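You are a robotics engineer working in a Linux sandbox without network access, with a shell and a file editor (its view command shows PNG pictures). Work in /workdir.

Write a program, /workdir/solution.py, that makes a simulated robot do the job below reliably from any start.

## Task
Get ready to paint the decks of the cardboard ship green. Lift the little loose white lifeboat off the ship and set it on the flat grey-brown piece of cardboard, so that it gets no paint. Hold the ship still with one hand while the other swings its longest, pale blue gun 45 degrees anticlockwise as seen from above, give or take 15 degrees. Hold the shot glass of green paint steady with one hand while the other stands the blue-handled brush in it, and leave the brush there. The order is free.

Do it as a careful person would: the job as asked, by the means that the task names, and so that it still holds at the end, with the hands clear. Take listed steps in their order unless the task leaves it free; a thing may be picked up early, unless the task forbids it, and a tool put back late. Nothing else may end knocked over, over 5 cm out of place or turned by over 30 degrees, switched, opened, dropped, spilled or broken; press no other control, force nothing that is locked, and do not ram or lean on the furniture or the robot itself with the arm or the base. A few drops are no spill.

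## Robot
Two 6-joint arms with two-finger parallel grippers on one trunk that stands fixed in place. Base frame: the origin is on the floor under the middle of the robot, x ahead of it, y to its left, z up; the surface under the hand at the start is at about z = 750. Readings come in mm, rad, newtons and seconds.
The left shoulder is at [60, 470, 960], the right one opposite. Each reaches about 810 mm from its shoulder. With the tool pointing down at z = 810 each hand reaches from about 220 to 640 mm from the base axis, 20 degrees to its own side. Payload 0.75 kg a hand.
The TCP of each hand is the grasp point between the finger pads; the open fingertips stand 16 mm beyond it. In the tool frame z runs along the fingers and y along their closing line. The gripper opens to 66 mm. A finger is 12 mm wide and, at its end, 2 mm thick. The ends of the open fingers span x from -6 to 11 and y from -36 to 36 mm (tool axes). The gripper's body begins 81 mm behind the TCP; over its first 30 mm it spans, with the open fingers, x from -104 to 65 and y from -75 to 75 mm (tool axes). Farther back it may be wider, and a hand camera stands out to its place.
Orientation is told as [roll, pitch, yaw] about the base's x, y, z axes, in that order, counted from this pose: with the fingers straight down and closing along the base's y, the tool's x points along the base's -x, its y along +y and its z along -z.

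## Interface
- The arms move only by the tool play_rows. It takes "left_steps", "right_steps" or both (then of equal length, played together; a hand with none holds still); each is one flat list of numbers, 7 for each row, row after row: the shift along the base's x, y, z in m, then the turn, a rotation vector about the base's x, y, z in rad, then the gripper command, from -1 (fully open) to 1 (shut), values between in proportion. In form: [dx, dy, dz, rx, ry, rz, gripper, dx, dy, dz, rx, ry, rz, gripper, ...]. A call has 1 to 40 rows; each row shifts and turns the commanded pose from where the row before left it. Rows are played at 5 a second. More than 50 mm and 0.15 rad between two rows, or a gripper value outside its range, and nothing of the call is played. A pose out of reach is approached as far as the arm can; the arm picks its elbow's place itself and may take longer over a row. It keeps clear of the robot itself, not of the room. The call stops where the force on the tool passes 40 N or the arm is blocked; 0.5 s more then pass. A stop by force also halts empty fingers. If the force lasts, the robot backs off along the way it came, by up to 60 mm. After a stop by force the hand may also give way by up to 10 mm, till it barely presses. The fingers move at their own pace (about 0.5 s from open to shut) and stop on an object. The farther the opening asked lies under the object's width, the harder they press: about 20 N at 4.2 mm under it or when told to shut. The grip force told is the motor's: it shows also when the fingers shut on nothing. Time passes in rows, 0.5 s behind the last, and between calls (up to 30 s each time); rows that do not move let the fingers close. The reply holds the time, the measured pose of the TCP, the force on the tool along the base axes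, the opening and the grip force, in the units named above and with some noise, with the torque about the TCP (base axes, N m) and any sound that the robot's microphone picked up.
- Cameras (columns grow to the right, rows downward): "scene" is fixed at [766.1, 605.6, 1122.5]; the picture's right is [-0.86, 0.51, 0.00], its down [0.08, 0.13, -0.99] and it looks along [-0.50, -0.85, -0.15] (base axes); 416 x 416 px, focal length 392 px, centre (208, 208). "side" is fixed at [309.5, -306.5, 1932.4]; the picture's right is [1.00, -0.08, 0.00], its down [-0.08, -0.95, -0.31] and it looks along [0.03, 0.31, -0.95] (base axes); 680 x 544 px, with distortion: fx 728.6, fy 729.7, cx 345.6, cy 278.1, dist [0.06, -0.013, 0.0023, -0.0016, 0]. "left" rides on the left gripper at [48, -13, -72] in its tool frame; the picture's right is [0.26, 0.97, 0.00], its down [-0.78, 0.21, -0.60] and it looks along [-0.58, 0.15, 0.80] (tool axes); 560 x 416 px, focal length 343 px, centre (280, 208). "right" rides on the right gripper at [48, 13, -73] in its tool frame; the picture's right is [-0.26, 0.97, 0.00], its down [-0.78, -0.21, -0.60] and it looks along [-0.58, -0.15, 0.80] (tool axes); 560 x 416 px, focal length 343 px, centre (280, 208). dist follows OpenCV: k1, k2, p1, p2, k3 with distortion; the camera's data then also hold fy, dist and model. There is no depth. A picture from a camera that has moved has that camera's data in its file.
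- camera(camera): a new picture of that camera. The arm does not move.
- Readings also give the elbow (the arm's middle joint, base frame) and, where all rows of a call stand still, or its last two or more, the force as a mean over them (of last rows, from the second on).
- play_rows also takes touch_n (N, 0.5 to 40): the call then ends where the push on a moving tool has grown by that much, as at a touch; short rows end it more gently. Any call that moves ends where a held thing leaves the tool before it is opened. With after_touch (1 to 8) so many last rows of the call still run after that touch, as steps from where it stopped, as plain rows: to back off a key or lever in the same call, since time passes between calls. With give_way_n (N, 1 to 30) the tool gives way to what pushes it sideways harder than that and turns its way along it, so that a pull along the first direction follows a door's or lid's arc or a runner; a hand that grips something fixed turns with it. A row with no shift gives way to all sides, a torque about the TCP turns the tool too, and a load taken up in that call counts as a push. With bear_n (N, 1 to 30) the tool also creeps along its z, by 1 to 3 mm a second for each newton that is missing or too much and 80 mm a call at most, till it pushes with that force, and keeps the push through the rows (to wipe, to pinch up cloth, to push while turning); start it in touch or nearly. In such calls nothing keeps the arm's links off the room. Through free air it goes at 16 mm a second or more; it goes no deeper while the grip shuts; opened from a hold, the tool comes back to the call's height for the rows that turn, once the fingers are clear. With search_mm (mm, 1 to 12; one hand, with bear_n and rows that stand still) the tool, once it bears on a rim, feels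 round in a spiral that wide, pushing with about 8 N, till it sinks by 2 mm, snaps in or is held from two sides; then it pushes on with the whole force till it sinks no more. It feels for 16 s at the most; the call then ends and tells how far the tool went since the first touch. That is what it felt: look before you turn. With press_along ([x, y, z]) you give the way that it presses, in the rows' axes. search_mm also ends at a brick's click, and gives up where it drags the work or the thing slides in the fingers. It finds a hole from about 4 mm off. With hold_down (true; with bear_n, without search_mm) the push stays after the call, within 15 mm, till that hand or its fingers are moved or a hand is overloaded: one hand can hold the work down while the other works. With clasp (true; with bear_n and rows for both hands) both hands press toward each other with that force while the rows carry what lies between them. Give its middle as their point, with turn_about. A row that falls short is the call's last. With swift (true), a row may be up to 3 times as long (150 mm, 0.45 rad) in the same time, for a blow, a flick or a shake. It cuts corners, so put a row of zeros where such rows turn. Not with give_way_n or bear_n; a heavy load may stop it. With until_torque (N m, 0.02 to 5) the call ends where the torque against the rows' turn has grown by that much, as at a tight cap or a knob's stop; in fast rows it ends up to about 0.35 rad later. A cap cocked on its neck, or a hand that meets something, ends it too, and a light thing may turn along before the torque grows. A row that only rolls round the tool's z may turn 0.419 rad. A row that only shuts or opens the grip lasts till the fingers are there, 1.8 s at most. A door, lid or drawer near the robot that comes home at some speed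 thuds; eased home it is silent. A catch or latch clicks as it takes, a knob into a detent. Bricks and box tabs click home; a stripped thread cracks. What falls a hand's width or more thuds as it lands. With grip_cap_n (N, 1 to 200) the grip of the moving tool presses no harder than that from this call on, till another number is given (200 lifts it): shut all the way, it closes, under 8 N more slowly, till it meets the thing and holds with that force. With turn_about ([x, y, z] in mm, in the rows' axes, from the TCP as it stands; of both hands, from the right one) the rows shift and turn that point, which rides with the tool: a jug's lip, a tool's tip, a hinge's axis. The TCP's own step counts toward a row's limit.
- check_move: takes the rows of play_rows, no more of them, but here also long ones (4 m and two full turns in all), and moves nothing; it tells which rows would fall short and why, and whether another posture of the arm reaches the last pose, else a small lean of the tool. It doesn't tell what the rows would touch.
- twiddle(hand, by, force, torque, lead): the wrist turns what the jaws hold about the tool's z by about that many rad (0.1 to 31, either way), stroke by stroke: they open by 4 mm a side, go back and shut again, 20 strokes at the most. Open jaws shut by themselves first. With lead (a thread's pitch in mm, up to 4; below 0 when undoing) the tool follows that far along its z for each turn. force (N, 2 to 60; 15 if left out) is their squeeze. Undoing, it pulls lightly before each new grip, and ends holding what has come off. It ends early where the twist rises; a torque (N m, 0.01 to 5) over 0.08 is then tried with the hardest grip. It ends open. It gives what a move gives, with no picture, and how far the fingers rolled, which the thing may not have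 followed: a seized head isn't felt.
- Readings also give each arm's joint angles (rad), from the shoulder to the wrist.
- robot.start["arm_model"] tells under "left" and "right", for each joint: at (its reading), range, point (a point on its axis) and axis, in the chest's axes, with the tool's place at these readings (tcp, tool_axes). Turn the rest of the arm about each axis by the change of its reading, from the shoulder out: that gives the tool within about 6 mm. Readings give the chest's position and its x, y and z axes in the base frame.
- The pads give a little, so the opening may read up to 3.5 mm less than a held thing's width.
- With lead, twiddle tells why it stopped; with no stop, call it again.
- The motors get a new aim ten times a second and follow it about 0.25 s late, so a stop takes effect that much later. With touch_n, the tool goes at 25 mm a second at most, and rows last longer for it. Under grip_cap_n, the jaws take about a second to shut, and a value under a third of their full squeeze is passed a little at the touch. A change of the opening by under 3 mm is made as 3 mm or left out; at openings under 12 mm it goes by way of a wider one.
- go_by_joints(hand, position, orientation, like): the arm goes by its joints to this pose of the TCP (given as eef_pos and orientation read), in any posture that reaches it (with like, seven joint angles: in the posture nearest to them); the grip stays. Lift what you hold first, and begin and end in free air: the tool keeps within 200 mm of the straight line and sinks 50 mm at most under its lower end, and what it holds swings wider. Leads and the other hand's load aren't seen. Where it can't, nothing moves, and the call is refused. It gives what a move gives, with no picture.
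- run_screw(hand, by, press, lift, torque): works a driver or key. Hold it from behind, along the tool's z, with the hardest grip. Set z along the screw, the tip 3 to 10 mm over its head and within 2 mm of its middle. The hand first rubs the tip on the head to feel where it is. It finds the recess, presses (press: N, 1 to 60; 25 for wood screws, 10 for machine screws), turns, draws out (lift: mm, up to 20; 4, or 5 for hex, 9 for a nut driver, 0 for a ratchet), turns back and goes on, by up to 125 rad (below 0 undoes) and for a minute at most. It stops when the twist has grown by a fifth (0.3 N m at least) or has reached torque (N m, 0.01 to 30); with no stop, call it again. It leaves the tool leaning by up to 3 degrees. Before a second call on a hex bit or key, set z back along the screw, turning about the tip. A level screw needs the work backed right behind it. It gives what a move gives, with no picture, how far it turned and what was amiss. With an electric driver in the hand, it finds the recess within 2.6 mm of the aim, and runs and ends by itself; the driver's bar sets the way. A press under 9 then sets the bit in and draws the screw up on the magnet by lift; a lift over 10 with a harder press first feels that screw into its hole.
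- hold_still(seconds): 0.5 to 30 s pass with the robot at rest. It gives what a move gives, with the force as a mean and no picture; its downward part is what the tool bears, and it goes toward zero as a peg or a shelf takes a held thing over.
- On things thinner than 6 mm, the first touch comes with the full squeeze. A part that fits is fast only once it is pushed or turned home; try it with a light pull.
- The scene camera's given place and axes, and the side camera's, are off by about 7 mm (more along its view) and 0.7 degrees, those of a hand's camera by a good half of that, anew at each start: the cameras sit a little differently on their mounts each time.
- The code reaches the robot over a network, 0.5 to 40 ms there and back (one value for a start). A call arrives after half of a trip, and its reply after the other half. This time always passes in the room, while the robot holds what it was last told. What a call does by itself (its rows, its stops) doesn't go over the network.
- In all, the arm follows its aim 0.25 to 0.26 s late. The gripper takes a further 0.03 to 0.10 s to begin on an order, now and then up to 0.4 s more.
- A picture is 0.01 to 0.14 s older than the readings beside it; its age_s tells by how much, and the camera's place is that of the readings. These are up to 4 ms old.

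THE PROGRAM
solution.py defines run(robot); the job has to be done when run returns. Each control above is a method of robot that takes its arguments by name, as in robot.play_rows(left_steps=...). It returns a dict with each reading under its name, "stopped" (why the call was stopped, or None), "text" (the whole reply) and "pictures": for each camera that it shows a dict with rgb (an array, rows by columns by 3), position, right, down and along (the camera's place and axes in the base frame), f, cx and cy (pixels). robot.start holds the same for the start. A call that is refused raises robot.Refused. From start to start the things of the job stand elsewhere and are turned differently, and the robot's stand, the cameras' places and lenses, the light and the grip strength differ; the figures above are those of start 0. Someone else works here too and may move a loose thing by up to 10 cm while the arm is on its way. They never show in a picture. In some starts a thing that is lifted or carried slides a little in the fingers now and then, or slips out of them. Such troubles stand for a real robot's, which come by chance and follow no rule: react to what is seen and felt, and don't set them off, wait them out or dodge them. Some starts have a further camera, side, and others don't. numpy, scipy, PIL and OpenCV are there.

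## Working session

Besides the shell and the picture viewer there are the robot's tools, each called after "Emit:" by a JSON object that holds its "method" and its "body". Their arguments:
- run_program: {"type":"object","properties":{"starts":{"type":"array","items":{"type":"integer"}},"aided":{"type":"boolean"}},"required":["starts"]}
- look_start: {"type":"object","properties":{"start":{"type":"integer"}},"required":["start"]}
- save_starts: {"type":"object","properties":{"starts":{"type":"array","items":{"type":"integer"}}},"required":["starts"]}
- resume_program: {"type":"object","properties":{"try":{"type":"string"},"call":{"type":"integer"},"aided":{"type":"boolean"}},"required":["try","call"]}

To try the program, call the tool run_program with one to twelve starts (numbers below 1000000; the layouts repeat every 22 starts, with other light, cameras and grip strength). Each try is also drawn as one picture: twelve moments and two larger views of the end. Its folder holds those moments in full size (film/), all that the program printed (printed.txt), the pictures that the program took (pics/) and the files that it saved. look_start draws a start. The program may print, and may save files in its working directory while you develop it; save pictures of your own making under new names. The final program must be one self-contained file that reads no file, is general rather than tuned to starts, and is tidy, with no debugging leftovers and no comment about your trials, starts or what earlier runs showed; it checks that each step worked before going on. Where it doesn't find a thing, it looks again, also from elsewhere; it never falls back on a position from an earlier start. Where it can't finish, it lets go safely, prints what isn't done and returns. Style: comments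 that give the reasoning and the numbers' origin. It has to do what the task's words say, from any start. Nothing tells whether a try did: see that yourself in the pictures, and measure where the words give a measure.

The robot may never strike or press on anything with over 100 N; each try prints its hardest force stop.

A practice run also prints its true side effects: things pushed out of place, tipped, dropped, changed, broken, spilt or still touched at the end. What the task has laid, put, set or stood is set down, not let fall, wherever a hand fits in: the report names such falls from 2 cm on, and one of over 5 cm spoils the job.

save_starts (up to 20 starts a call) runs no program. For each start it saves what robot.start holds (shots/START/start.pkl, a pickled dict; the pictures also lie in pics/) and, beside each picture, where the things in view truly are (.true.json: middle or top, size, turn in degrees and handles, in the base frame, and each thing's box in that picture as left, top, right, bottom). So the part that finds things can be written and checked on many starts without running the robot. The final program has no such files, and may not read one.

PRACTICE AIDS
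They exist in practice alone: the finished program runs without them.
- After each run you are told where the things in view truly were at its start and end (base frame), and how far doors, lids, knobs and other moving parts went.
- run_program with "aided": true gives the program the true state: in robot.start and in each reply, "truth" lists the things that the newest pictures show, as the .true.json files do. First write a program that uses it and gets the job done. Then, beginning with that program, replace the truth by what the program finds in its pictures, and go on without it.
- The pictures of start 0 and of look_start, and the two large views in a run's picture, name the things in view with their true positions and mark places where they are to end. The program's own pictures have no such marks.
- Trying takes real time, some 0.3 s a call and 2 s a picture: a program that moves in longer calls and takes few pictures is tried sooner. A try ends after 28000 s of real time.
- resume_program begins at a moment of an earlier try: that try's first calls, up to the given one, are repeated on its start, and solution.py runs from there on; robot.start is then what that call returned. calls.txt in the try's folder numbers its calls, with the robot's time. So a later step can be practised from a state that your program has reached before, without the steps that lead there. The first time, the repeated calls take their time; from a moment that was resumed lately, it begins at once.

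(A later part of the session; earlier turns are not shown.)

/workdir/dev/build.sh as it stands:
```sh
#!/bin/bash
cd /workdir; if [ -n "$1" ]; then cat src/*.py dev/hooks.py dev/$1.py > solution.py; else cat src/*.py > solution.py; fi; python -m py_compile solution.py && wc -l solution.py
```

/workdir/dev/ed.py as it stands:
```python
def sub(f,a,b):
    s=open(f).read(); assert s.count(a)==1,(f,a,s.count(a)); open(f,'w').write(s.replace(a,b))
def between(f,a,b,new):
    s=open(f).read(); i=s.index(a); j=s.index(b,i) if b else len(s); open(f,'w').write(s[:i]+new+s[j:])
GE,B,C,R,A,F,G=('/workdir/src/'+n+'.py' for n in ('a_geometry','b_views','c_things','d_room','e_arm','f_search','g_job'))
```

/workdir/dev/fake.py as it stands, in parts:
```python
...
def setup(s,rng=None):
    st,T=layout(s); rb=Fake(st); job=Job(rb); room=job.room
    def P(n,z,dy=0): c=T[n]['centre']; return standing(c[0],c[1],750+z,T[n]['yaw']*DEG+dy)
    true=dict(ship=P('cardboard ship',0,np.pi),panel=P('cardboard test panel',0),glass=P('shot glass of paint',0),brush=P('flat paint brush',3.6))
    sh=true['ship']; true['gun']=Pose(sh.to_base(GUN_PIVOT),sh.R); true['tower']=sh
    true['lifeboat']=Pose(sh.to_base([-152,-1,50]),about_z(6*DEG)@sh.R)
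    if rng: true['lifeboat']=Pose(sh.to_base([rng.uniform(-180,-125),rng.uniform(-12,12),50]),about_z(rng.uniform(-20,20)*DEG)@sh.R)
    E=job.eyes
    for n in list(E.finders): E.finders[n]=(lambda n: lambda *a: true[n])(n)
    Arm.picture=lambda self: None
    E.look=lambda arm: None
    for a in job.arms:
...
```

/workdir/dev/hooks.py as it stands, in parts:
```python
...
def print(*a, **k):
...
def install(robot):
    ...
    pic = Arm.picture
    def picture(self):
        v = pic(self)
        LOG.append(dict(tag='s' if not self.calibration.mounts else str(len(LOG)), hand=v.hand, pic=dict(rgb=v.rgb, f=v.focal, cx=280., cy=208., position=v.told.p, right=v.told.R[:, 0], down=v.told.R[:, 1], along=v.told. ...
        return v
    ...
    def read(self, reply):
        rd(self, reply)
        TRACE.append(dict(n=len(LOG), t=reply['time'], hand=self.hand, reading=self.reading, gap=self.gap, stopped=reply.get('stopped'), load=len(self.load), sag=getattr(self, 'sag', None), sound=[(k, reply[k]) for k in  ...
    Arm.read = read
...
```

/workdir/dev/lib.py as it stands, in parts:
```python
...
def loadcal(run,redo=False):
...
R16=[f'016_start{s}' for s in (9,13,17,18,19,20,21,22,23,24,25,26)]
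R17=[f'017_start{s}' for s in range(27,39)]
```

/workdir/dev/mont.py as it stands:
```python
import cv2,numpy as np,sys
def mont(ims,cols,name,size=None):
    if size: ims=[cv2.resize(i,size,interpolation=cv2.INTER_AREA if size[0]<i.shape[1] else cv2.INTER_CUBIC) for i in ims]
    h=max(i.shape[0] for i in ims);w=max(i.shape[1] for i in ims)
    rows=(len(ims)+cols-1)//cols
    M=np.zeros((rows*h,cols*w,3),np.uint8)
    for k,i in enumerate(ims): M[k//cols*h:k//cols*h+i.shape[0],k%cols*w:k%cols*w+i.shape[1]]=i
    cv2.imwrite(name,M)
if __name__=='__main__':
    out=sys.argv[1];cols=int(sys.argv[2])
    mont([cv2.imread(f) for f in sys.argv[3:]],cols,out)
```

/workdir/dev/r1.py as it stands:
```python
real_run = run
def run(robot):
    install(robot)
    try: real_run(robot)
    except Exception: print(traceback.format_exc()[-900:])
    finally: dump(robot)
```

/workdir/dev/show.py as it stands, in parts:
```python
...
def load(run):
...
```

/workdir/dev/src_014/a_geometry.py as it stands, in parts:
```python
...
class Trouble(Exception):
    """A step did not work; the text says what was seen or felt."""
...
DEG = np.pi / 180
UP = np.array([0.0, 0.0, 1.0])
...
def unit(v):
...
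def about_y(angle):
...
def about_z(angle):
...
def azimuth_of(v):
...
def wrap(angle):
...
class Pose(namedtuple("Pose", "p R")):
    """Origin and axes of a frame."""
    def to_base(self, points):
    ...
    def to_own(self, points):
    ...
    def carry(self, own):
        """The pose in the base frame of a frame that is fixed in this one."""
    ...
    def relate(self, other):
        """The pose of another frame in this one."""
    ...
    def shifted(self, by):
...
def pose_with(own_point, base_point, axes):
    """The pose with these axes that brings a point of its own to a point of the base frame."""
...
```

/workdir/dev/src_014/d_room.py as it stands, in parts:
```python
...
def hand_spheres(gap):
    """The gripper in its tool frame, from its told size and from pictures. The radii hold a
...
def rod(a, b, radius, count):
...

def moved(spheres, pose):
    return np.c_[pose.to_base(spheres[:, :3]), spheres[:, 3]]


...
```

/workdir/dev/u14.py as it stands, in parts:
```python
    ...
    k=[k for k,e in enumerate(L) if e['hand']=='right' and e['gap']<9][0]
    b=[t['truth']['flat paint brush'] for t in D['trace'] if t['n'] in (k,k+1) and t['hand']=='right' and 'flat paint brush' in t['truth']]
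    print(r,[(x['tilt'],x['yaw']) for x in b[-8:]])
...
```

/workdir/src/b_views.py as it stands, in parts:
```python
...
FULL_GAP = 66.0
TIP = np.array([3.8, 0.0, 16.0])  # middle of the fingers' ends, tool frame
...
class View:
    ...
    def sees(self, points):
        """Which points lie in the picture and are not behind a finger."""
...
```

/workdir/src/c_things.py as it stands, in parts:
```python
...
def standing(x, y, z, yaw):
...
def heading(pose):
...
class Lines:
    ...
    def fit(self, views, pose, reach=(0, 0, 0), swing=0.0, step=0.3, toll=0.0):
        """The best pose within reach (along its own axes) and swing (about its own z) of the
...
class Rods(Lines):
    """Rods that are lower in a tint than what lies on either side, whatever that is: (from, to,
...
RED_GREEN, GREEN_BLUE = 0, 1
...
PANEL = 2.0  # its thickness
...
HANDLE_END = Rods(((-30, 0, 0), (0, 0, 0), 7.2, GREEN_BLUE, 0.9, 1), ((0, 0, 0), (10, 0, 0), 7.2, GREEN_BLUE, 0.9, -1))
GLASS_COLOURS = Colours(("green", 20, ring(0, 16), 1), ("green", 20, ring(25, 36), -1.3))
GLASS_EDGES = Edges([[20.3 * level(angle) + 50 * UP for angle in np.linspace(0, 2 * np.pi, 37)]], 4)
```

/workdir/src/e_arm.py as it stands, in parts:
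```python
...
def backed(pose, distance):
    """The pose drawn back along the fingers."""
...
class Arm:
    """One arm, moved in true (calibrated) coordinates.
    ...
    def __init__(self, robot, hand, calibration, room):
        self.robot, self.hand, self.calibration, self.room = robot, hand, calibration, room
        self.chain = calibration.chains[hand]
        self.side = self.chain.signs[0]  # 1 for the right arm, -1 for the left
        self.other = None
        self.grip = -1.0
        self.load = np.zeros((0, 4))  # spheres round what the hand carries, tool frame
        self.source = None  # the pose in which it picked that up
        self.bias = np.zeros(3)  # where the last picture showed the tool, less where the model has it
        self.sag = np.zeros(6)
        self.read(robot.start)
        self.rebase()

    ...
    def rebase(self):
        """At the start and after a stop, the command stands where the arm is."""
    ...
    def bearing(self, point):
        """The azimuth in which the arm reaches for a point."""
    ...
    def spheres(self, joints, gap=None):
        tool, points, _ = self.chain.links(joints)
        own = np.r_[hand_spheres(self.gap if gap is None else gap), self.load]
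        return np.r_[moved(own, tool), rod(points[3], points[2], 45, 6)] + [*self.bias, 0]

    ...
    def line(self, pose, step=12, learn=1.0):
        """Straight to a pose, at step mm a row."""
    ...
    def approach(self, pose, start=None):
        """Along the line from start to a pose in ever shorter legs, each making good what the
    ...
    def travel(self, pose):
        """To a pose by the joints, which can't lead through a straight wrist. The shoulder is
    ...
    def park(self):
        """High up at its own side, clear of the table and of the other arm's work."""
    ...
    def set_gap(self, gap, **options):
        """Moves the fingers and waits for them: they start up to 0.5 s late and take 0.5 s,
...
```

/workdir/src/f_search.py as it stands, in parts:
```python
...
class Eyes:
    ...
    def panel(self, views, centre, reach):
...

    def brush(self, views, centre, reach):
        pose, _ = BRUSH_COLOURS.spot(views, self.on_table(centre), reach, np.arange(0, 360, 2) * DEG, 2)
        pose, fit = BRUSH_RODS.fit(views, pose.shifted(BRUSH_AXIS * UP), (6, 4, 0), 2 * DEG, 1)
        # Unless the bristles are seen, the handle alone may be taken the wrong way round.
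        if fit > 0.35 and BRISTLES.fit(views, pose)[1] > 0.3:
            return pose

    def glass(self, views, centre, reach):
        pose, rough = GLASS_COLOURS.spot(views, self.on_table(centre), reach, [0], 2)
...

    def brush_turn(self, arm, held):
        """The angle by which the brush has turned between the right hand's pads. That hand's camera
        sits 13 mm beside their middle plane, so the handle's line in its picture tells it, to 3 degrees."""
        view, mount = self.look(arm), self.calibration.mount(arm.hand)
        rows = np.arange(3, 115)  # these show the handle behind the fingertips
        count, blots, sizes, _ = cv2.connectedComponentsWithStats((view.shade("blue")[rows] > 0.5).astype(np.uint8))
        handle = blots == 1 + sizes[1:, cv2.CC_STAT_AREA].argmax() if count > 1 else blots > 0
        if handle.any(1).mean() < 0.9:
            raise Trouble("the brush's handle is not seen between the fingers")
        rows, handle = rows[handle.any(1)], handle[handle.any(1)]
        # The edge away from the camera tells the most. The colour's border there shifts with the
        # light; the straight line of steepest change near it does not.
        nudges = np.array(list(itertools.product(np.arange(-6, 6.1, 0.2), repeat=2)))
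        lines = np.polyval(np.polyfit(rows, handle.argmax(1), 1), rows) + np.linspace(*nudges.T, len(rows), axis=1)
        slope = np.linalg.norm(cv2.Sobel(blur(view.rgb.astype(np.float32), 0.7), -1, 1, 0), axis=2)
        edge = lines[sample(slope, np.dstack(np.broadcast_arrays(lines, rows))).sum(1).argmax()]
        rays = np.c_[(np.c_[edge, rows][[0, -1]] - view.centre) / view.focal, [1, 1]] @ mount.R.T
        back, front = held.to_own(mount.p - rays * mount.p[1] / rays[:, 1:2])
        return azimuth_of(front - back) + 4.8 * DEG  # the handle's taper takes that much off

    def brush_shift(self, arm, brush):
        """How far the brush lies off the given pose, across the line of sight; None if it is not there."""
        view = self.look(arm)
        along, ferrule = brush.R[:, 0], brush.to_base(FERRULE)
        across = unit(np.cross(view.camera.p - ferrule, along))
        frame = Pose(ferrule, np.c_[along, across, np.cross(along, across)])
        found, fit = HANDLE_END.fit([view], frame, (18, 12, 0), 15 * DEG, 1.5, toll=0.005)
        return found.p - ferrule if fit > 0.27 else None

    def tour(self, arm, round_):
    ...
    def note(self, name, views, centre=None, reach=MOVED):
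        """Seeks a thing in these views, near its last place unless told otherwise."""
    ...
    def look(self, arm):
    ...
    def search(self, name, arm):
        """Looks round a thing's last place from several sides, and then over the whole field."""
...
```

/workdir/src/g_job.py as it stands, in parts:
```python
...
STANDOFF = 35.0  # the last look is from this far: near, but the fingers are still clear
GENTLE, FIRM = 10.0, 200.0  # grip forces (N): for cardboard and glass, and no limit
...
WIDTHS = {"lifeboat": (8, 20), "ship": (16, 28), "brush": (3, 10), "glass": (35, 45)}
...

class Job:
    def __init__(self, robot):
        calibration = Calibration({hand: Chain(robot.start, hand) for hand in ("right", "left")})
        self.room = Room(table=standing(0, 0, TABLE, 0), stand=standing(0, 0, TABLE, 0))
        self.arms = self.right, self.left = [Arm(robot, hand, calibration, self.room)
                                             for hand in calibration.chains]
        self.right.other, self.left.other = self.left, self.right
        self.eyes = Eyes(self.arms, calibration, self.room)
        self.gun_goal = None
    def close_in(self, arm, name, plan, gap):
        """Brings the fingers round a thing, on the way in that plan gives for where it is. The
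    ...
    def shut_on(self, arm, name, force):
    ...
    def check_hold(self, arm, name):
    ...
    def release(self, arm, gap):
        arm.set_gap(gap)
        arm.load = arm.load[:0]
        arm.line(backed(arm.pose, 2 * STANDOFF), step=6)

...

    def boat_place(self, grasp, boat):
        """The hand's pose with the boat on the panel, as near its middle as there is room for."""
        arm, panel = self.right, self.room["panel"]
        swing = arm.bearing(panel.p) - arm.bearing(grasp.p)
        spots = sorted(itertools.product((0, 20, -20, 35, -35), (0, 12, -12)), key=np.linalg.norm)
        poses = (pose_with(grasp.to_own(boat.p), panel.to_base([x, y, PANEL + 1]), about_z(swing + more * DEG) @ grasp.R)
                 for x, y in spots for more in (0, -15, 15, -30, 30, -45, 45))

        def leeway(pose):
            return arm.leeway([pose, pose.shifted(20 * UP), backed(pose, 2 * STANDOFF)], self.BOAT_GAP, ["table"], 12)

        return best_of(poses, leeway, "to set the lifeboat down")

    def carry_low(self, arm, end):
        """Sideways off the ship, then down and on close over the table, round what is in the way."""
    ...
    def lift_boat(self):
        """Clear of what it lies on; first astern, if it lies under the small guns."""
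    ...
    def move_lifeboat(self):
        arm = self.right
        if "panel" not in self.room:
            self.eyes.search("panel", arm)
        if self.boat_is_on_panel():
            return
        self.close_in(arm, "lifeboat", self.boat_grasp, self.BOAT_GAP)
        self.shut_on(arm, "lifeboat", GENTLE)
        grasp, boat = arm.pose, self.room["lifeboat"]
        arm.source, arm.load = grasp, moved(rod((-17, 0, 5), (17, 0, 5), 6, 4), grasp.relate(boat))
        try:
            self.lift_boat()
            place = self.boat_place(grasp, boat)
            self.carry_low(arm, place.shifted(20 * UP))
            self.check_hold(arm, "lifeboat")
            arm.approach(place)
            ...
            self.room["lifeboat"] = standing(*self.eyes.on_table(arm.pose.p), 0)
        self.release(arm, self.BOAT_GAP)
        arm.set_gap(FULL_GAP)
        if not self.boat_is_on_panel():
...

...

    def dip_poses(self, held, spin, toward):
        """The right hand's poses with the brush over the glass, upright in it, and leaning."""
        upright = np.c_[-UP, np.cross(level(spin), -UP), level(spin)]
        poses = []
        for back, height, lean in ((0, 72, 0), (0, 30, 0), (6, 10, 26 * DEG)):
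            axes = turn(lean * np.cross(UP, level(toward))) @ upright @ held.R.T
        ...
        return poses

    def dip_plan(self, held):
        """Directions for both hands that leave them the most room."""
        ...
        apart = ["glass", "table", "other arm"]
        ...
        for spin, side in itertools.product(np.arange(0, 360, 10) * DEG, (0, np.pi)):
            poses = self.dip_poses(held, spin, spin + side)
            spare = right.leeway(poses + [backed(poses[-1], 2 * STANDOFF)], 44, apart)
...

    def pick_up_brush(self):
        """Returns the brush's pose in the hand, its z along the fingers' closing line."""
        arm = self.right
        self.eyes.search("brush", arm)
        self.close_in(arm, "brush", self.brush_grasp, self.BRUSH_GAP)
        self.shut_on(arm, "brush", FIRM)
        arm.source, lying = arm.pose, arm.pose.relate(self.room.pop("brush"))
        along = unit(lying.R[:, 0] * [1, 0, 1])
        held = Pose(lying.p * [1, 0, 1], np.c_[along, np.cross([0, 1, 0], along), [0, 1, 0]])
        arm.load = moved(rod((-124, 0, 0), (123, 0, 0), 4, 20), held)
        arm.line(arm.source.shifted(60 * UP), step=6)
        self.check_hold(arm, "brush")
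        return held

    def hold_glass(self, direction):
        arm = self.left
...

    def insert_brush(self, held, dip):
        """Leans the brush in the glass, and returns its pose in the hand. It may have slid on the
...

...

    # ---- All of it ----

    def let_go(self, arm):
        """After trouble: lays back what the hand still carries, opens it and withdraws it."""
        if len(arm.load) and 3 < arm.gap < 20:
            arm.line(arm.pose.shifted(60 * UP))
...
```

View /workdir/runs/018_start50/film.png

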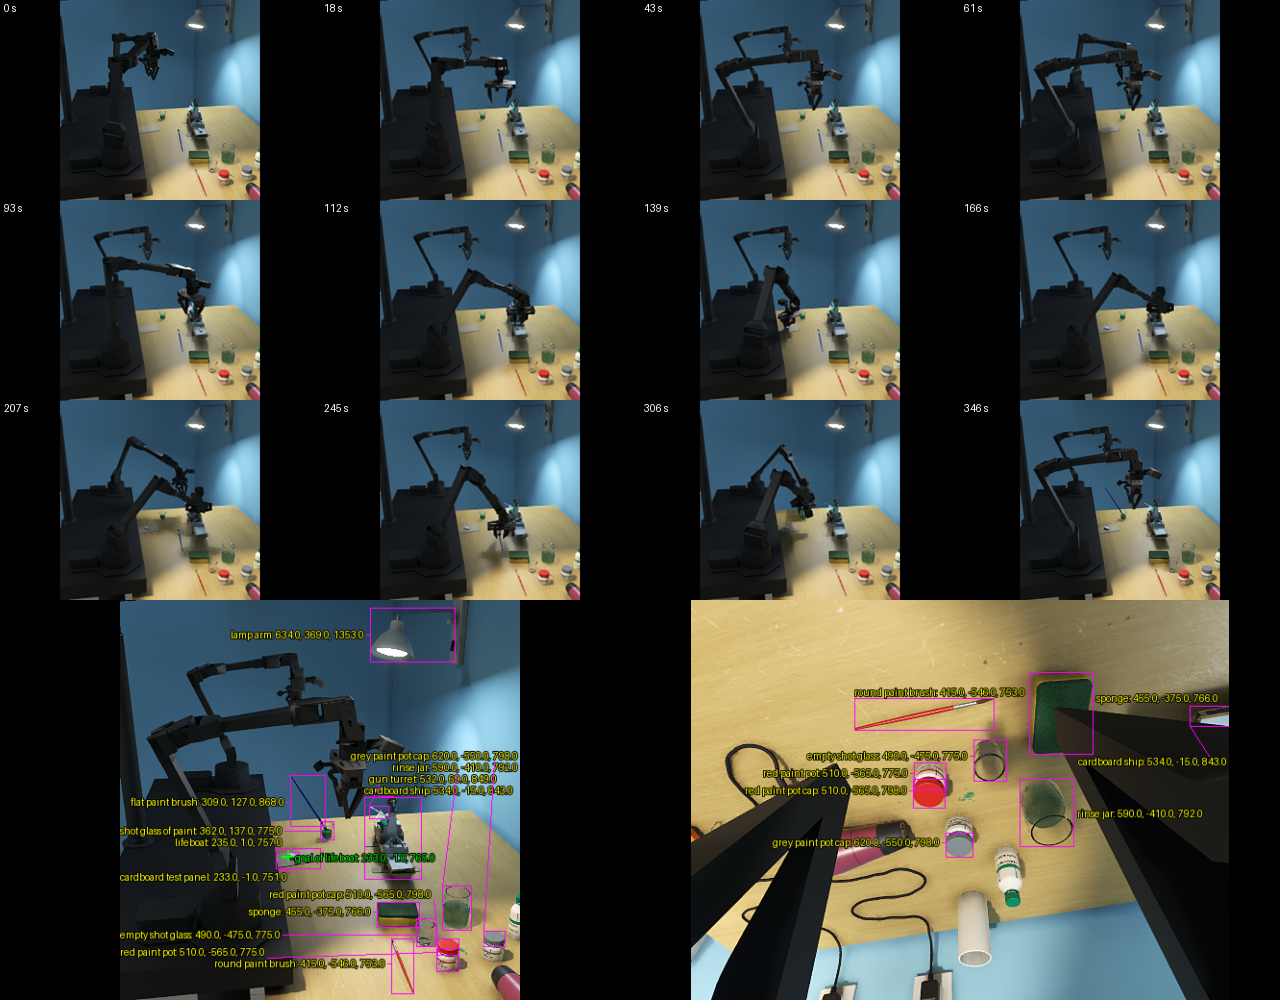

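```bash
cd /workdir; python dev/tr.py 018_start40 brush 21 30 | cut -c1-200; python dev/tr.py 018_start40 lifeboat 13 16 | cut -c1-200
```

```text
131 22 239 r 6.4 ([399.0, -65.0, 754.0], 87.0, 1) [749.0, 759.0]  
132 22 241 r 6.4 ([398.0, -64.0, 782.0], 88.0, 2) [775.0, 789.0]  
133 22 243 r 6.4 ([400.0, -63.0, 815.0], 88.0, 2) [806.0, 824.0]  
134 22 245 l 65.9 ([400.0, -62.0, 816.0], 88.0, 2) [807.0, 825.0]  
135 22 247 l 65.9 ([401.0, -62.0, 817.0], 88.0, 3) [808.0, 826.0]  
136 22 249 l 65.9 ([401.0, -61.0, 818.0], 88.0, 3) [808.0, 827.0]  
137 22 251 l 65.9 ([402.0, -61.0, 819.0], 88.0, 3) [809.0, 828.0]  
139 23 254 l 65.9 ([403.0, -61.0, 820.0], 87.0, 2) [814.0, 826.0]  
141 23 257 l 65.9 ([403.0, -61.0, 821.0], 87.0, 2) [816.0, 826.0]  
142 23 259 l 65.9 ([403.0, -61.0, 822.0], 87.0, 3) [815.0, 828.0]  
143 23 261 l 65.9 ([403.0, -61.0, 823.0], 87.0, 5) [809.0, 836.0]  
144 23 263 l 65.9 ([403.0, -60.0, 823.0], 87.0, 8) [802.0, 845.0]  
145 23 265 l 65.9 ([403.0, -60.0, 824.0], 86.0, 11) [797.0, 851.0]  
147 23 266 l 65.9 ([403.0, -60.0, 825.0], 86.0, 11) [796.0, 853.0]  
148 23 270 l 39.4 ([403.0, -60.0, 825.0], 87.0, 11) [797.0, 854.0]  
149 23 274 r 6.4 ([365.0, -19.0, 859.0], 45.0, 36) [822.0, 896.0]  
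150 23 278 r 6.4 ([345.0, 19.0, 916.0], 20.0, 75) [820.0, 1012.0]  
151 23 282 r 6.4 ([355.0, 40.0, 978.0], 91.0, 101) [853.0, 1103.0]  
153 24 285 r 6.4 ([352.0, 40.0, 963.0], 98.0, 96) [837.0, 1089.0]  
154 24 286 r 6.4 ([354.0, 40.0, 943.0], 154.0, 91) [817.0, 1070.0]  
155 24 288 r 6.4 ([356.0, 43.0, 934.0], 104.0, 91) [808.0, 1061.0]  
156 24 290 r 6.4 ([355.0, 42.0, 919.0], 100.0, 91) [793.0, 1045.0]  
157 24 292 r 6.4 ([354.0, 42.0, 910.0], 122.0, 91) [784.0, 1037.0]  
158 24 293 r 6.4 ([356.0, 40.0, 904.0], 137.0, 91) [777.0, 1030.0]  
159 24 294 r 6.4 ([356.0, 41.0, 905.0], 115.0, 91) [778.0, 1031.0]  
161 25 298 r 6.4 ([346.0, 41.0, 897.0], 10.0, 91) [771.0, 1024.0]  
162 25 300 r 6.4 ([338.0, 40.0, 893.0], 7.0, 91) [768.0, 1019.0]  
163 25 302 r 6.4 ([329.0, 40.0, 890.0], 4.0, 91) [766.0, 1013.0]  
164 25 304 r 6.4 ([323.0, 42.0, 887.0], 3.0, 91) [765.0, 1009.0]  
165 25 306 r 6.4 ([315.0, 39.0, 880.0], 2.0, 90) [761.0, 998.0]  
166 25 308 r 6.4 ([308.0, 40.0, 877.0], 3.0, 91) [761.0, 993.0]  
167 25 308 r 6.4 ([307.0, 40.0, 875.0], 2.0, 90) [760.0, 991.0]  
168 25 310 r 14.4 ([304.0, 20.0, 865.0], 21.0, 121) [756.0, 975.0]  
170 25 313 r 27.5 ([304.0, 20.0, 865.0], 22.0, 121) [755.0, 975.0]  
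176 25 322 l 65.9 ([304.0, 19.0, 864.0], 22.0, 122) [755.0, 974.0]  
59 14 112 r 15.4 ([520.0, -168.0, 806.0], -88.0, 2) [800.0, 812.0]  
60 14 113 r 15.4 ([521.0, -167.0, 820.0], -88.0, 2) [815.0, 826.0]  
61 14 115 r 15.4 ([433.0, -179.0, 825.0], -88.0, 2) [819.0, 830.0]  
62 14 117 r 15.4 ([430.0, -179.0, 780.0], -88.0, 2) [774.0, 785.0]  
63 14 119 r 15.4 ([351.0, -192.0, 781.0], -78.0, 2) [775.0, 787.0]  
64 14 121 r 15.4 ([281.0, -199.0, 780.0], -70.0, 2) [774.0, 786.0]  
65 14 122 r 14.7 ([277.0, -200.0, 770.0], -70.0, 15) [762.0, 778.0]  
66 14 123 r 14.7 ([277.0, -201.0, 763.0], -70.0, 15) [755.0, 771.0]  
67 14 124 r 14.7 ([278.0, -200.0, 760.0], -70.0, 15) [753.0, 768.0]  
68 14 125 r 14.7 ([280.0, -198.0, 759.0], -70.0, 14) [751.0, 766.0]  
69 14 127 r 27.8 ([278.0, -199.0, 757.0], -70.0, 0) [752.0, 762.0]  
```

```bash
cd /workdir/dev; echo "R18=[f'018_start{s}' for s in range(39,51)]" >> lib.py; cat > v7.py <<'E'
from lib import *
LEAN=Pose(np.array([52.,0,117]),about_y(121*DEG))
H=Rods((LEAN.to_base([70,0,0]),LEAN.to_base([10,0,0]),7.2,GREEN_BLUE,0.9,1))
part=sys.argv[1]
for r in (R16+R17+R18)[int(part)::2]:
    cal,V,D=loadcal(r); L=D['log']
    g=Pose(*L[-1]['room']['glass'])
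    p,f=H.fit([V[-1]],g,(6,6,0),np.pi,2)
    t=[t['truth'] for t in D['trace'] if 'flat paint brush' in t['truth'] and 'shot glass of paint' in t['truth']][-1]
    d=np.subtract(t['flat paint brush']['centre'],t['shot glass of paint']['centre'])
    k0=[k for k,v in enumerate(V) if v.hand=='right' and v.gap<9][0]
    false=[H.fit([v],g,(6,6,0),np.pi,2)[1] for v in V[:k0-1] if v.sees(g.p+60*UP)]
    print(r[4:],round(f,2),g.to_own(p.p).round(),round(wrap(heading(p)-azimuth_of(d))/DEG),d,np.sort(false)[-3:],flush=True)
E
(python v7.py 0 > o0.txt & python v7.py 1 > o1.txt; wait); cat o0.txt o1.txt
```

```text
start9 0.69 [-1.  4.  0.] -58 [-52.  -8.  93.] [0.11 0.17 0.19]
start17 0.66 [-1.  9.  0.] -19 [-54.  -5.  92.] [0.09 0.11 0.2 ]
start19 0.7 [1. 1. 0.] -44 [-53.  -9.  92.] [0.12 0.12 0.15]
start21 0.68 [4. 8. 0.] -72 [-53.  -8.  93.] [0.05 0.09 0.14]
start23 0.71 [0. 8. 0.] -25 [-53.  -1.  92.] [0.08 0.2  0.27]
start25 0.67 [-0.  2.  0.] -46 [-54.  -6.  92.] [0.13 0.14 0.2 ]
start27 0.71 [2. 4. 0.] -69 [-52.  -8.  92.] [0.08 0.1  0.17]
start29 0.64 [-1.  9.  0.] -8 [-54.  17.  88.] [0.04 0.07 0.11]
start31 0.66 [1. 2. 0.] -58 [-52.  -8.  93.] [0.07 0.11 0.2 ]
start33 0.71 [-1.  9.  0.] -21 [-53. -10.  92.] [0.13 0.14 0.23]
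start35 0.72 [ 1. 10.  0.] -36 [-53.  -1.  93.] [0.19 0.22 0.42]
start37 0.72 [-2.  7.  0.] -45 [-52.  -7.  93.] [0.11 0.18 0.19]
start39 0.69 [-0.  9.  0.] -30 [-53.  -6.  92.] [0.09 0.13 0.23]
start41 0.68 [1. 2. 0.] -37 [-53.  -5.  92.] [0.12 0.15 0.19]
start43 0.72 [1. 4. 0.] -73 [-52.  -8.  93.] [0.04 0.1  0.2 ]
start45 0.7 [-2.  8.  0.] -31 [-53.   0.  92.] [0.08 0.24 0.3 ]
start47 0.68 [-1. -3.  0.] -50 [-54.  -9.  91.] [0.18 0.18 0.2 ]
start49 0.68 [3. 9. 0.] -70 [-52.  -9.  92.] [0.08 0.13 0.15]
start13 0.64 [ 1. 10.  0.] -34 [-53.   0.  93.] [0.1  0.24 0.44]
start18 0.7 [1. 9. 0.] -23 [-54.   4.  92.] [0.11 0.15 0.17]
start20 0.72 [-1.  5.  0.] -16 [-53.   4.  92.] [0.12 0.13 0.17]
start22 0.68 [-2. 10.  0.] -37 [-54.  -8.  93.] [0.13 0.16 0.19]
start24 0.67 [-2. 10.  0.] -35 [-52.  -7.  93.] [0.1  0.1  0.17]
start26 0.71 [-3.  3.  0.] -3 [-53.   5.  92.] [0.22 0.3  0.4 ]
start28 0.67 [3. 7. 0.] -65 [-52. -10.  92.] [0.1  0.15 0.21]
start30 0.74 [3. 5. 0.] -73 [-52. -22.  88.] [0.14 0.2  0.27]
start32 0.68 [ 0. 10.  0.] -38 [-53.  -2.  92.] [0.08 0.09 0.1 ]
start34 0.7 [-0.  9.  0.] 15 [-52.  19.  89.] [0.13 0.16 0.23]
start36 0.69 [-2.  9.  0.] -6 [-53.   1.  92.] [0.16 0.19 0.2 ]
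start38 0.6 [-1.  9.  0.] -29 [-52.  -8.  93.] [0.15 0.18 0.37]
start40 0.65 [-1.  6.  0.] -69 [-51. -17.  89.] [0.09 0.23 0.28]
start42 0.74 [-2. 10.  0.] -21 [-53.   2.  92.] [0.14 0.14 0.17]
start44 0.7 [0. 6. 0.] -35 [-53.  -7.  93.] [0.1  0.14 0.17]
start46 0.68 [1. 7. 0.] -24 [-54.  -7.  93.] [0.08 0.09 0.16]
start48 0.67 [-1.  9.  0.] -5 [-52.   2.  93.] [0.17 0.2  0.44]
start50 0.67 [3. 6. 0.] -64 [-53. -10.  93.] [0.13 0.15 0.23]
```

```bash
cd /workdir; python dev/tr.py 015_start17 lifeboat 13 17 | cut -c1-200; cat dev/fake.py
```

```text
52 13 102 r 66.0 ([581.0, -89.0, 805.0], -89.0, 2) [799.0, 811.0]  
63 15 120 r 15.0 ([580.0, -89.0, 805.0], -90.0, 3) [799.0, 811.0]  
64 15 123 r 0.0 ([580.0, -92.0, 806.0], -88.0, 72) [796.0, 816.0] stopped in row 6 (right hand): the held thing left the tool; the comma 
65 15 124 r 20.1 ([590.0, -93.0, 806.0], -89.0, 72) [796.0, 816.0]  
from lay import *
import traceback,time
class Fake:
    Refused=KeyError
    def __init__(s,st):
        s.start=st; s.P={}; s.gap={}; s.hold={'left':0,'right':0}; s.t=0; s.calls=0
        for h in ('left','right'):
            s.P[h]=Pose(np.array(st[h+'_eef_pos'],float),Rotation.from_euler('xyz',st[h+'_orientation']).as_matrix()@TOOL_DOWN); s.gap[h]=66
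    def reply(s):
        r={'stopped':None}
        for h,P in s.P.items():
            r[h+'_eef_pos']=P.p; r[h+'_orientation']=Rotation.from_matrix(P.R@TOOL_DOWN).as_euler('xyz'); r[h+'_finger_gap']=s.gap[h]
        return r
    def play_rows(s,**k):
        s.calls+=1
        for h in s.P:
            if h+'_steps' in k:
                for r in np.reshape(k[h+'_steps'],(-1,7)):
                    s.P[h]=Pose(s.P[h].p+r[:3]*1000,turn(r[3:6])@s.P[h].R); s.gap[h]=max(s.hold[h],33*(1-r[6])); s.t+=.2
        s.t+=.5
        return s.reply()
    def hold_still(s,seconds): return s.reply()
Arm.LEAD=np.zeros(6)
def setup(s,rng=None):
    st,T=layout(s); rb=Fake(st); job=Job(rb); room=job.room
    def P(n,z,dy=0): c=T[n]['centre']; return standing(c[0],c[1],750+z,T[n]['yaw']*DEG+dy)
    true=dict(ship=P('cardboard ship',0,np.pi),panel=P('cardboard test panel',0),glass=P('shot glass of paint',0),brush=P('flat paint brush',3.6))
    sh=true['ship']; true['gun']=Pose(sh.to_base(GUN_PIVOT),sh.R); true['tower']=sh
    true['lifeboat']=Pose(sh.to_base([-152,-1,50]),about_z(6*DEG)@sh.R)
    if rng: true['lifeboat']=Pose(sh.to_base([rng.uniform(-180,-125),rng.uniform(-12,12),50]),about_z(rng.uniform(-20,20)*DEG)@sh.R)
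    E=job.eyes
    for n in list(E.finders): E.finders[n]=(lambda n: lambda *a: true[n])(n)
    Arm.picture=lambda self: None
    E.look=lambda arm: None
    for a in job.arms:
        a.other.park(); list(E.tour(a,0))
    job.left.park(); room['lifeboat']=true['lifeboat']
    E.brush_turn=lambda *a: 0; E.brush_shift=lambda *a: np.zeros(3)
    for n in ('ship','gun','panel','glass','brush'): room[n]=true[n]
    W={'lifeboat':14,'ship':20,'glass':41,'brush':6}
    so=job.shut_on
    def shut(arm,name,*a): rb.hold[arm.hand]=W[name]; so(arm,name,*a); rb.hold[arm.hand]=0; rb.keep=name; rb.hold[arm.hand]=W[name]
    job.shut_on=shut
    sg=Arm.set_gap
    def setg(arm):
        def f(gap,**o):
            if gap>0 and len(arm.load)==4: true['lifeboat']=standing(*arm.pose.p[:2],752,0)
            if gap>0: rb.hold[arm.hand]=0
            if gap==13: rb.sw=True
            if gap==26 and getattr(rb,'sw',0): true['gun']=Pose(true['gun'].p,about_z(45*DEG)@true['gun'].R); rb.sw=False
            sg(arm,gap,**o)
        return f
    for a in job.arms: a.set_gap=setg(a)
    return job,rb,true
NOTES=[]
_b=best_of
def best_of(options,leeway,what):
    n=[0]; 
    def l(o): n[0]+=1; return leeway(o)
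    r=_b(options,l,what); s=leeway(r)
    if n[0]>1 and (s<0 or 'get to' not in what and 'look' not in what): NOTES.append(f"{what[:22]}#{n[0]}:{s:.0f}")
    return r
import lib; lib.best_of=best_of
if __name__=='__main__':
    steps=sys.argv[1].split(',')
    for s in (map(int,sys.argv[2].split(',')) if len(sys.argv)>2 and sys.argv[2]!='all' else range(22)):
        NOTES.clear(); t=time.time()
        try:
            job,rb,true=setup(s,np.random.default_rng(s) if len(sys.argv)>3 else None)
            for n in steps: getattr(job,n)()
            for a in job.arms: a.park()
        except Trouble as e: NOTES.append('FAIL '+str(e)+' @'+' '.join(f.name for f in traceback.extract_tb(e.__traceback__)[1:-2]))
        print(s,'%.0fs %d calls cpu%.1f'%(rb.t,rb.calls,time.time()-t),*dict.fromkeys(NOTES),sep=' | ')
```

```bash
cd /workdir/dev; cp -r ../src src_018; cat > e1.py <<'E'
from ed import *
# ---- things
sub(C,'''GLASS_COLOURS =''','''# Left in the glass, the brush rests on the rim 31 degrees from upright. This frame is the glass's.
LEANING = Pose(np.array([52.0, 0, 117]), about_y(121 * DEG))
LEANING_HANDLE = Rods((*LEANING.to_base([(70, 0, 0), (10, 0, 0)]), 7.2, GREEN_BLUE, 0.9, 1))
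GLASS_COLOURS =''')
sub(R,'''def moved(spheres, pose):''','''LOADS = {"lifeboat": rod((-17, 0, 5), (17, 0, 5), 6, 4), "brush": rod((-124, 0, 0), (123, 0, 0), 4, 20)}


def moved(spheres, pose):''')
# ---- arm
sub(A,'''        self.load = np.zeros((0, 4))  # spheres round what the hand carries, tool frame
        self.source = None  # the pose in which it picked that up
''','''        self.cargo = None  # the name of what the hand carries
        self.held = self.source = None  # its pose in the tool frame, and the tool's in picking it up
''')
sub(A,'''        own = np.r_[hand_spheres(self.gap if gap is None else gap), self.load]
''','''        own = hand_spheres(self.gap if gap is None else gap)
        if self.cargo:
            own = np.r_[own, moved(LOADS[self.cargo], self.held)]
''')
sub(A,'''    def picture(self):''','''    def load(self, name):
        """From now on the thing counts as a part of the hand."""
        self.cargo, self.held, self.source = name, self.pose.relate(self.room.pop(name)), self.pose

    def unload(self):
        """Set down or lost, the thing is to be sought where the hand had it last."""
        if self.cargo:
            self.room[self.cargo], self.cargo = self.pose.carry(self.held), None

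    def picture(self):''')
# ---- eyes
sub(F,'''    def brush(self, views, centre, reach):
''','''    def brush(self, views, centre, reach):
        last = self.room.get("brush")
        if last and last.p[2] > self.calibration.table + 20:  # once lifted, it may be in the glass
            glass = standing(*self.room["glass"].p, heading(last) + np.pi)
            pose, fit = LEANING_HANDLE.fit(views, glass, (6, 6, 0), np.pi, 2, toll=0.001)
            if fit > 0.5:
                return pose.carry(LEANING)
''')
sub(F,'def brush_turn(self, arm, held):','def brush_turn(self, arm):')
sub(F,'back, front = held.to_own(','back, front = arm.held.to_own(')
sub(F,'''    def brush_shift(self, arm, brush):
        """How far the brush lies off the given pose, across the line of sight; None if it is not there."""
        view = self.look(arm)
''','''    def brush_shift(self, arm):
        """How far the brush lies off its place in the hand, as the other hand's camera sees it."""
        view, brush = self.look(arm.other), arm.pose.carry(arm.held)
''')
sub(F,'''        return found.p - ferrule if fit > 0.27 else None
''','''        if fit < 0.27:
            raise Trouble("the brush is not seen to enter the glass")
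        return (found.p - ferrule) @ arm.pose.R
''')
# ---- job
sub(G,'''        arm.load = arm.load[:0]
        arm.line(backed(arm.pose, 2 * STANDOFF), step=6)''','''        arm.unload()
        arm.line(backed(arm.pose, 2 * STANDOFF), step=6)''')
sub(G,'''    def boat_place(self, grasp, boat):''','''    def boat_place(self):''')
sub(G,'''        swing = arm.bearing(panel.p) - arm.bearing(grasp.p)
''','''        swing = arm.bearing(panel.p) - arm.bearing(arm.source.p)
''')
sub(G,'''        poses = (pose_with(grasp.to_own(boat.p), panel.to_base([x, y, PANEL + 1]), about_z(swing + more * DEG) @ grasp.R)
''','''        poses = (pose_with(arm.held.p, panel.to_base([x, y, PANEL + 1]), about_z(swing + more * DEG) @ arm.source.R)
''')
between(G,'        grasp, boat = arm.pose, self.room["lifeboat"]\n','        self.release(arm, self.BOAT_GAP)\n','''        arm.load("lifeboat")
        self.lift_boat()
        place = self.boat_place()
        self.carry_low(arm, place.shifted(20 * UP))
        self.check_hold(arm, "lifeboat")
        arm.approach(place)
''')
sub(G,'def dip_poses(self, held, spin, toward):','def dip_poses(self, spin, toward):')
sub(G,'''        poses = []
        for back''','''        held, poses = self.right.held, []
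        for back''')
sub(G,'def dip_plan(self, held):','def dip_plan(self):')
sub(G,'self.dip_poses(held, spin, spin + side)','self.dip_poses(spin, spin + side)')
between(G,'    def pick_up_brush(self):','    def hold_glass(','''    def pick_up_brush(self):
        arm = self.right
        self.close_in(arm, "brush", self.brush_grasp, self.BRUSH_GAP)
        self.shut_on(arm, "brush", FIRM)
        arm.load("brush")
        # The pads have drawn it into their middle plane. It is round, so its z may be their closing line.
        along = unit(arm.held.R[:, 0] * [1, 0, 1])
        arm.held = Pose(arm.held.p * [1, 0, 1], np.c_[along, np.cross([0, 1, 0], along), [0, 1, 0]])
        arm.line(arm.source.shifted(60 * UP), step=6)
        self.check_hold(arm, "brush")

''')
between(G,'    def insert_brush(self, held, dip):','    # ---- All of it ----','''    def insert_brush(self, dip):
        """Leans the brush in the glass. It may have slid on the way: the hand's own camera shows
        a turn, and the other hand's shows how deep it is."""
        arm = self.right
        arm.travel(self.dip_poses(*dip)[0].shifted(30 * UP))
        self.check_hold(arm, "brush")
        angle = self.eyes.brush_turn(arm)
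        if abs(angle) > 5 * DEG:  # less may be an error of measurement, and still hits the mouth
            pads = arm.held.to_own(TIP) * [1, 0, 0]
            arm.held = arm.held.carry(pose_with(pads, pads, about_z(angle)))
        over, inside, _ = self.dip_poses(*dip)
        arm.line(over, step=6)
        arm.approach(inside, over)
        arm.held = arm.held.shifted(self.eyes.brush_shift(arm))
        arm.approach(self.dip_poses(*dip)[-1])

    def stand_brush(self):
        right, left = self.right, self.left
        left.park()
        if "glass" not in self.room:
            self.eyes.search("glass", right)
        if stands(self.eyes.search("brush", right)):
            return
        self.pick_up_brush()
        dip, direction = self.dip_plan()
        self.hold_glass(direction)
        self.insert_brush(dip)
        for gap in (14, 20, 27, 35):  # by steps, so that it sinks against the rim without a knock
            right.set_gap(gap)
        self.release(right, 44)
        right.set_gap(FULL_GAP)
        self.release(left, FULL_GAP)
        if not stands(self.eyes.note("brush", [self.eyes.look(arm) for arm in self.arms])):
            raise Trouble("the brush is not seen to stand in the glass")

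''')
sub(G,'''class Job:''','''def stands(brush):
    """Whether the brush was found, and with its bristles down."""
    return brush is not None and brush.R[2, 0] < -0.5


class Job:''')
sub(G,'if len(arm.load) and 3 < arm.gap < 20:','if arm.cargo and arm.gap > WIDTHS[arm.cargo][0]:')
sub(G,'''        arm.load = arm.load[:0]
        if arm.grip''','''        arm.unload()
        if arm.grip''')
sub('hooks.py','load=len(self.load)','load=self.cargo')
sub('fake.py','len(arm.load)==4','arm.cargo=="lifeboat"')
E
python e1.py; sed -n '/def let_go/,/def attempt/p' ../src/g_job.py; cat > r2.py <<'E'
# ---- simulated slips ----
import random
_play = Arm.play
SLIP = {'lifeboat': random.choice([1, 1, 2, 2, 3, 4, 5, 6]), 'brush': random.choice([1, 2, 3, 4, 5, 6, 7, 9, 11, 14])}
def play(self, commands, **o):
    if self.cargo and SLIP[self.cargo] is not None and len(commands) > 1:
        SLIP[self.cargo] -= 1
        if SLIP[self.cargo] < 0:
            SLIP[self.cargo] = None
            print('Slip', self.cargo, self.pose.p)
            k = max(1, len(commands) // 2)
            self.grip = 1 - 2 * (self.gap + 8) / FULL_GAP
            _play(self, commands[:k] + commands[k - 1:k] * 2)
            self.grip = 1.0
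            _play(self, [self.command] * 5)
            self.rebase()
            raise Trouble('simulated slip')
    _play(self, commands, **o)
Arm.play = play
E
cat r1.py r2.py > r3.py; cd ..; dev/build.sh r3; cd dev; python fake.py move_lifeboat,swing_gun,stand_brush 0,3,9 2>&1 | tail
```

```text
    def let_go(self, arm):
        """After trouble: lays back what the hand still carries, opens it and withdraws it."""
        if arm.cargo and arm.gap > WIDTHS[arm.cargo][0]:
            arm.line(arm.pose.shifted(60 * UP))
            arm.travel(arm.source.shifted(40 * UP))
            arm.approach(arm.source)
        arm.unload()
        if arm.grip > -1 or arm.clearance(arm.joints) < 10:
            self.release(arm, min(arm.gap + 20, FULL_GAP))
        arm.set_gap(FULL_GAP)

    def attempt(self, step, times):
1735 solution.py
0 | 257s 151 calls cpu0.8 | to carry the lifeboat#8:1 | FAIL the brush is not seen to stand in the glass @
3 | 258s 150 calls cpu0.9 | to carry the lifeboat#8:1 | FAIL the brush is not seen to stand in the glass @
9 | 255s 151 calls cpu0.8 | to carry the lifeboat#8:2 | FAIL the brush is not seen to stand in the glass @
```

```bash
cd /workdir/dev; python - <<'E'
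from ed import *
sub('fake.py',"            if gap>0: rb.hold","            if gap>0 and arm.cargo=='brush': true['brush']=arm.pose.carry(arm.held)\n            if gap>0: rb.hold")
E
python fake.py move_lifeboat,swing_gun,stand_brush 0,3 2>&1 | tail
```

```text
0 | 270s 158 calls cpu0.9 | to carry the lifeboat#8:1
3 | 270s 156 calls cpu0.9 | to carry the lifeboat#8:1
```

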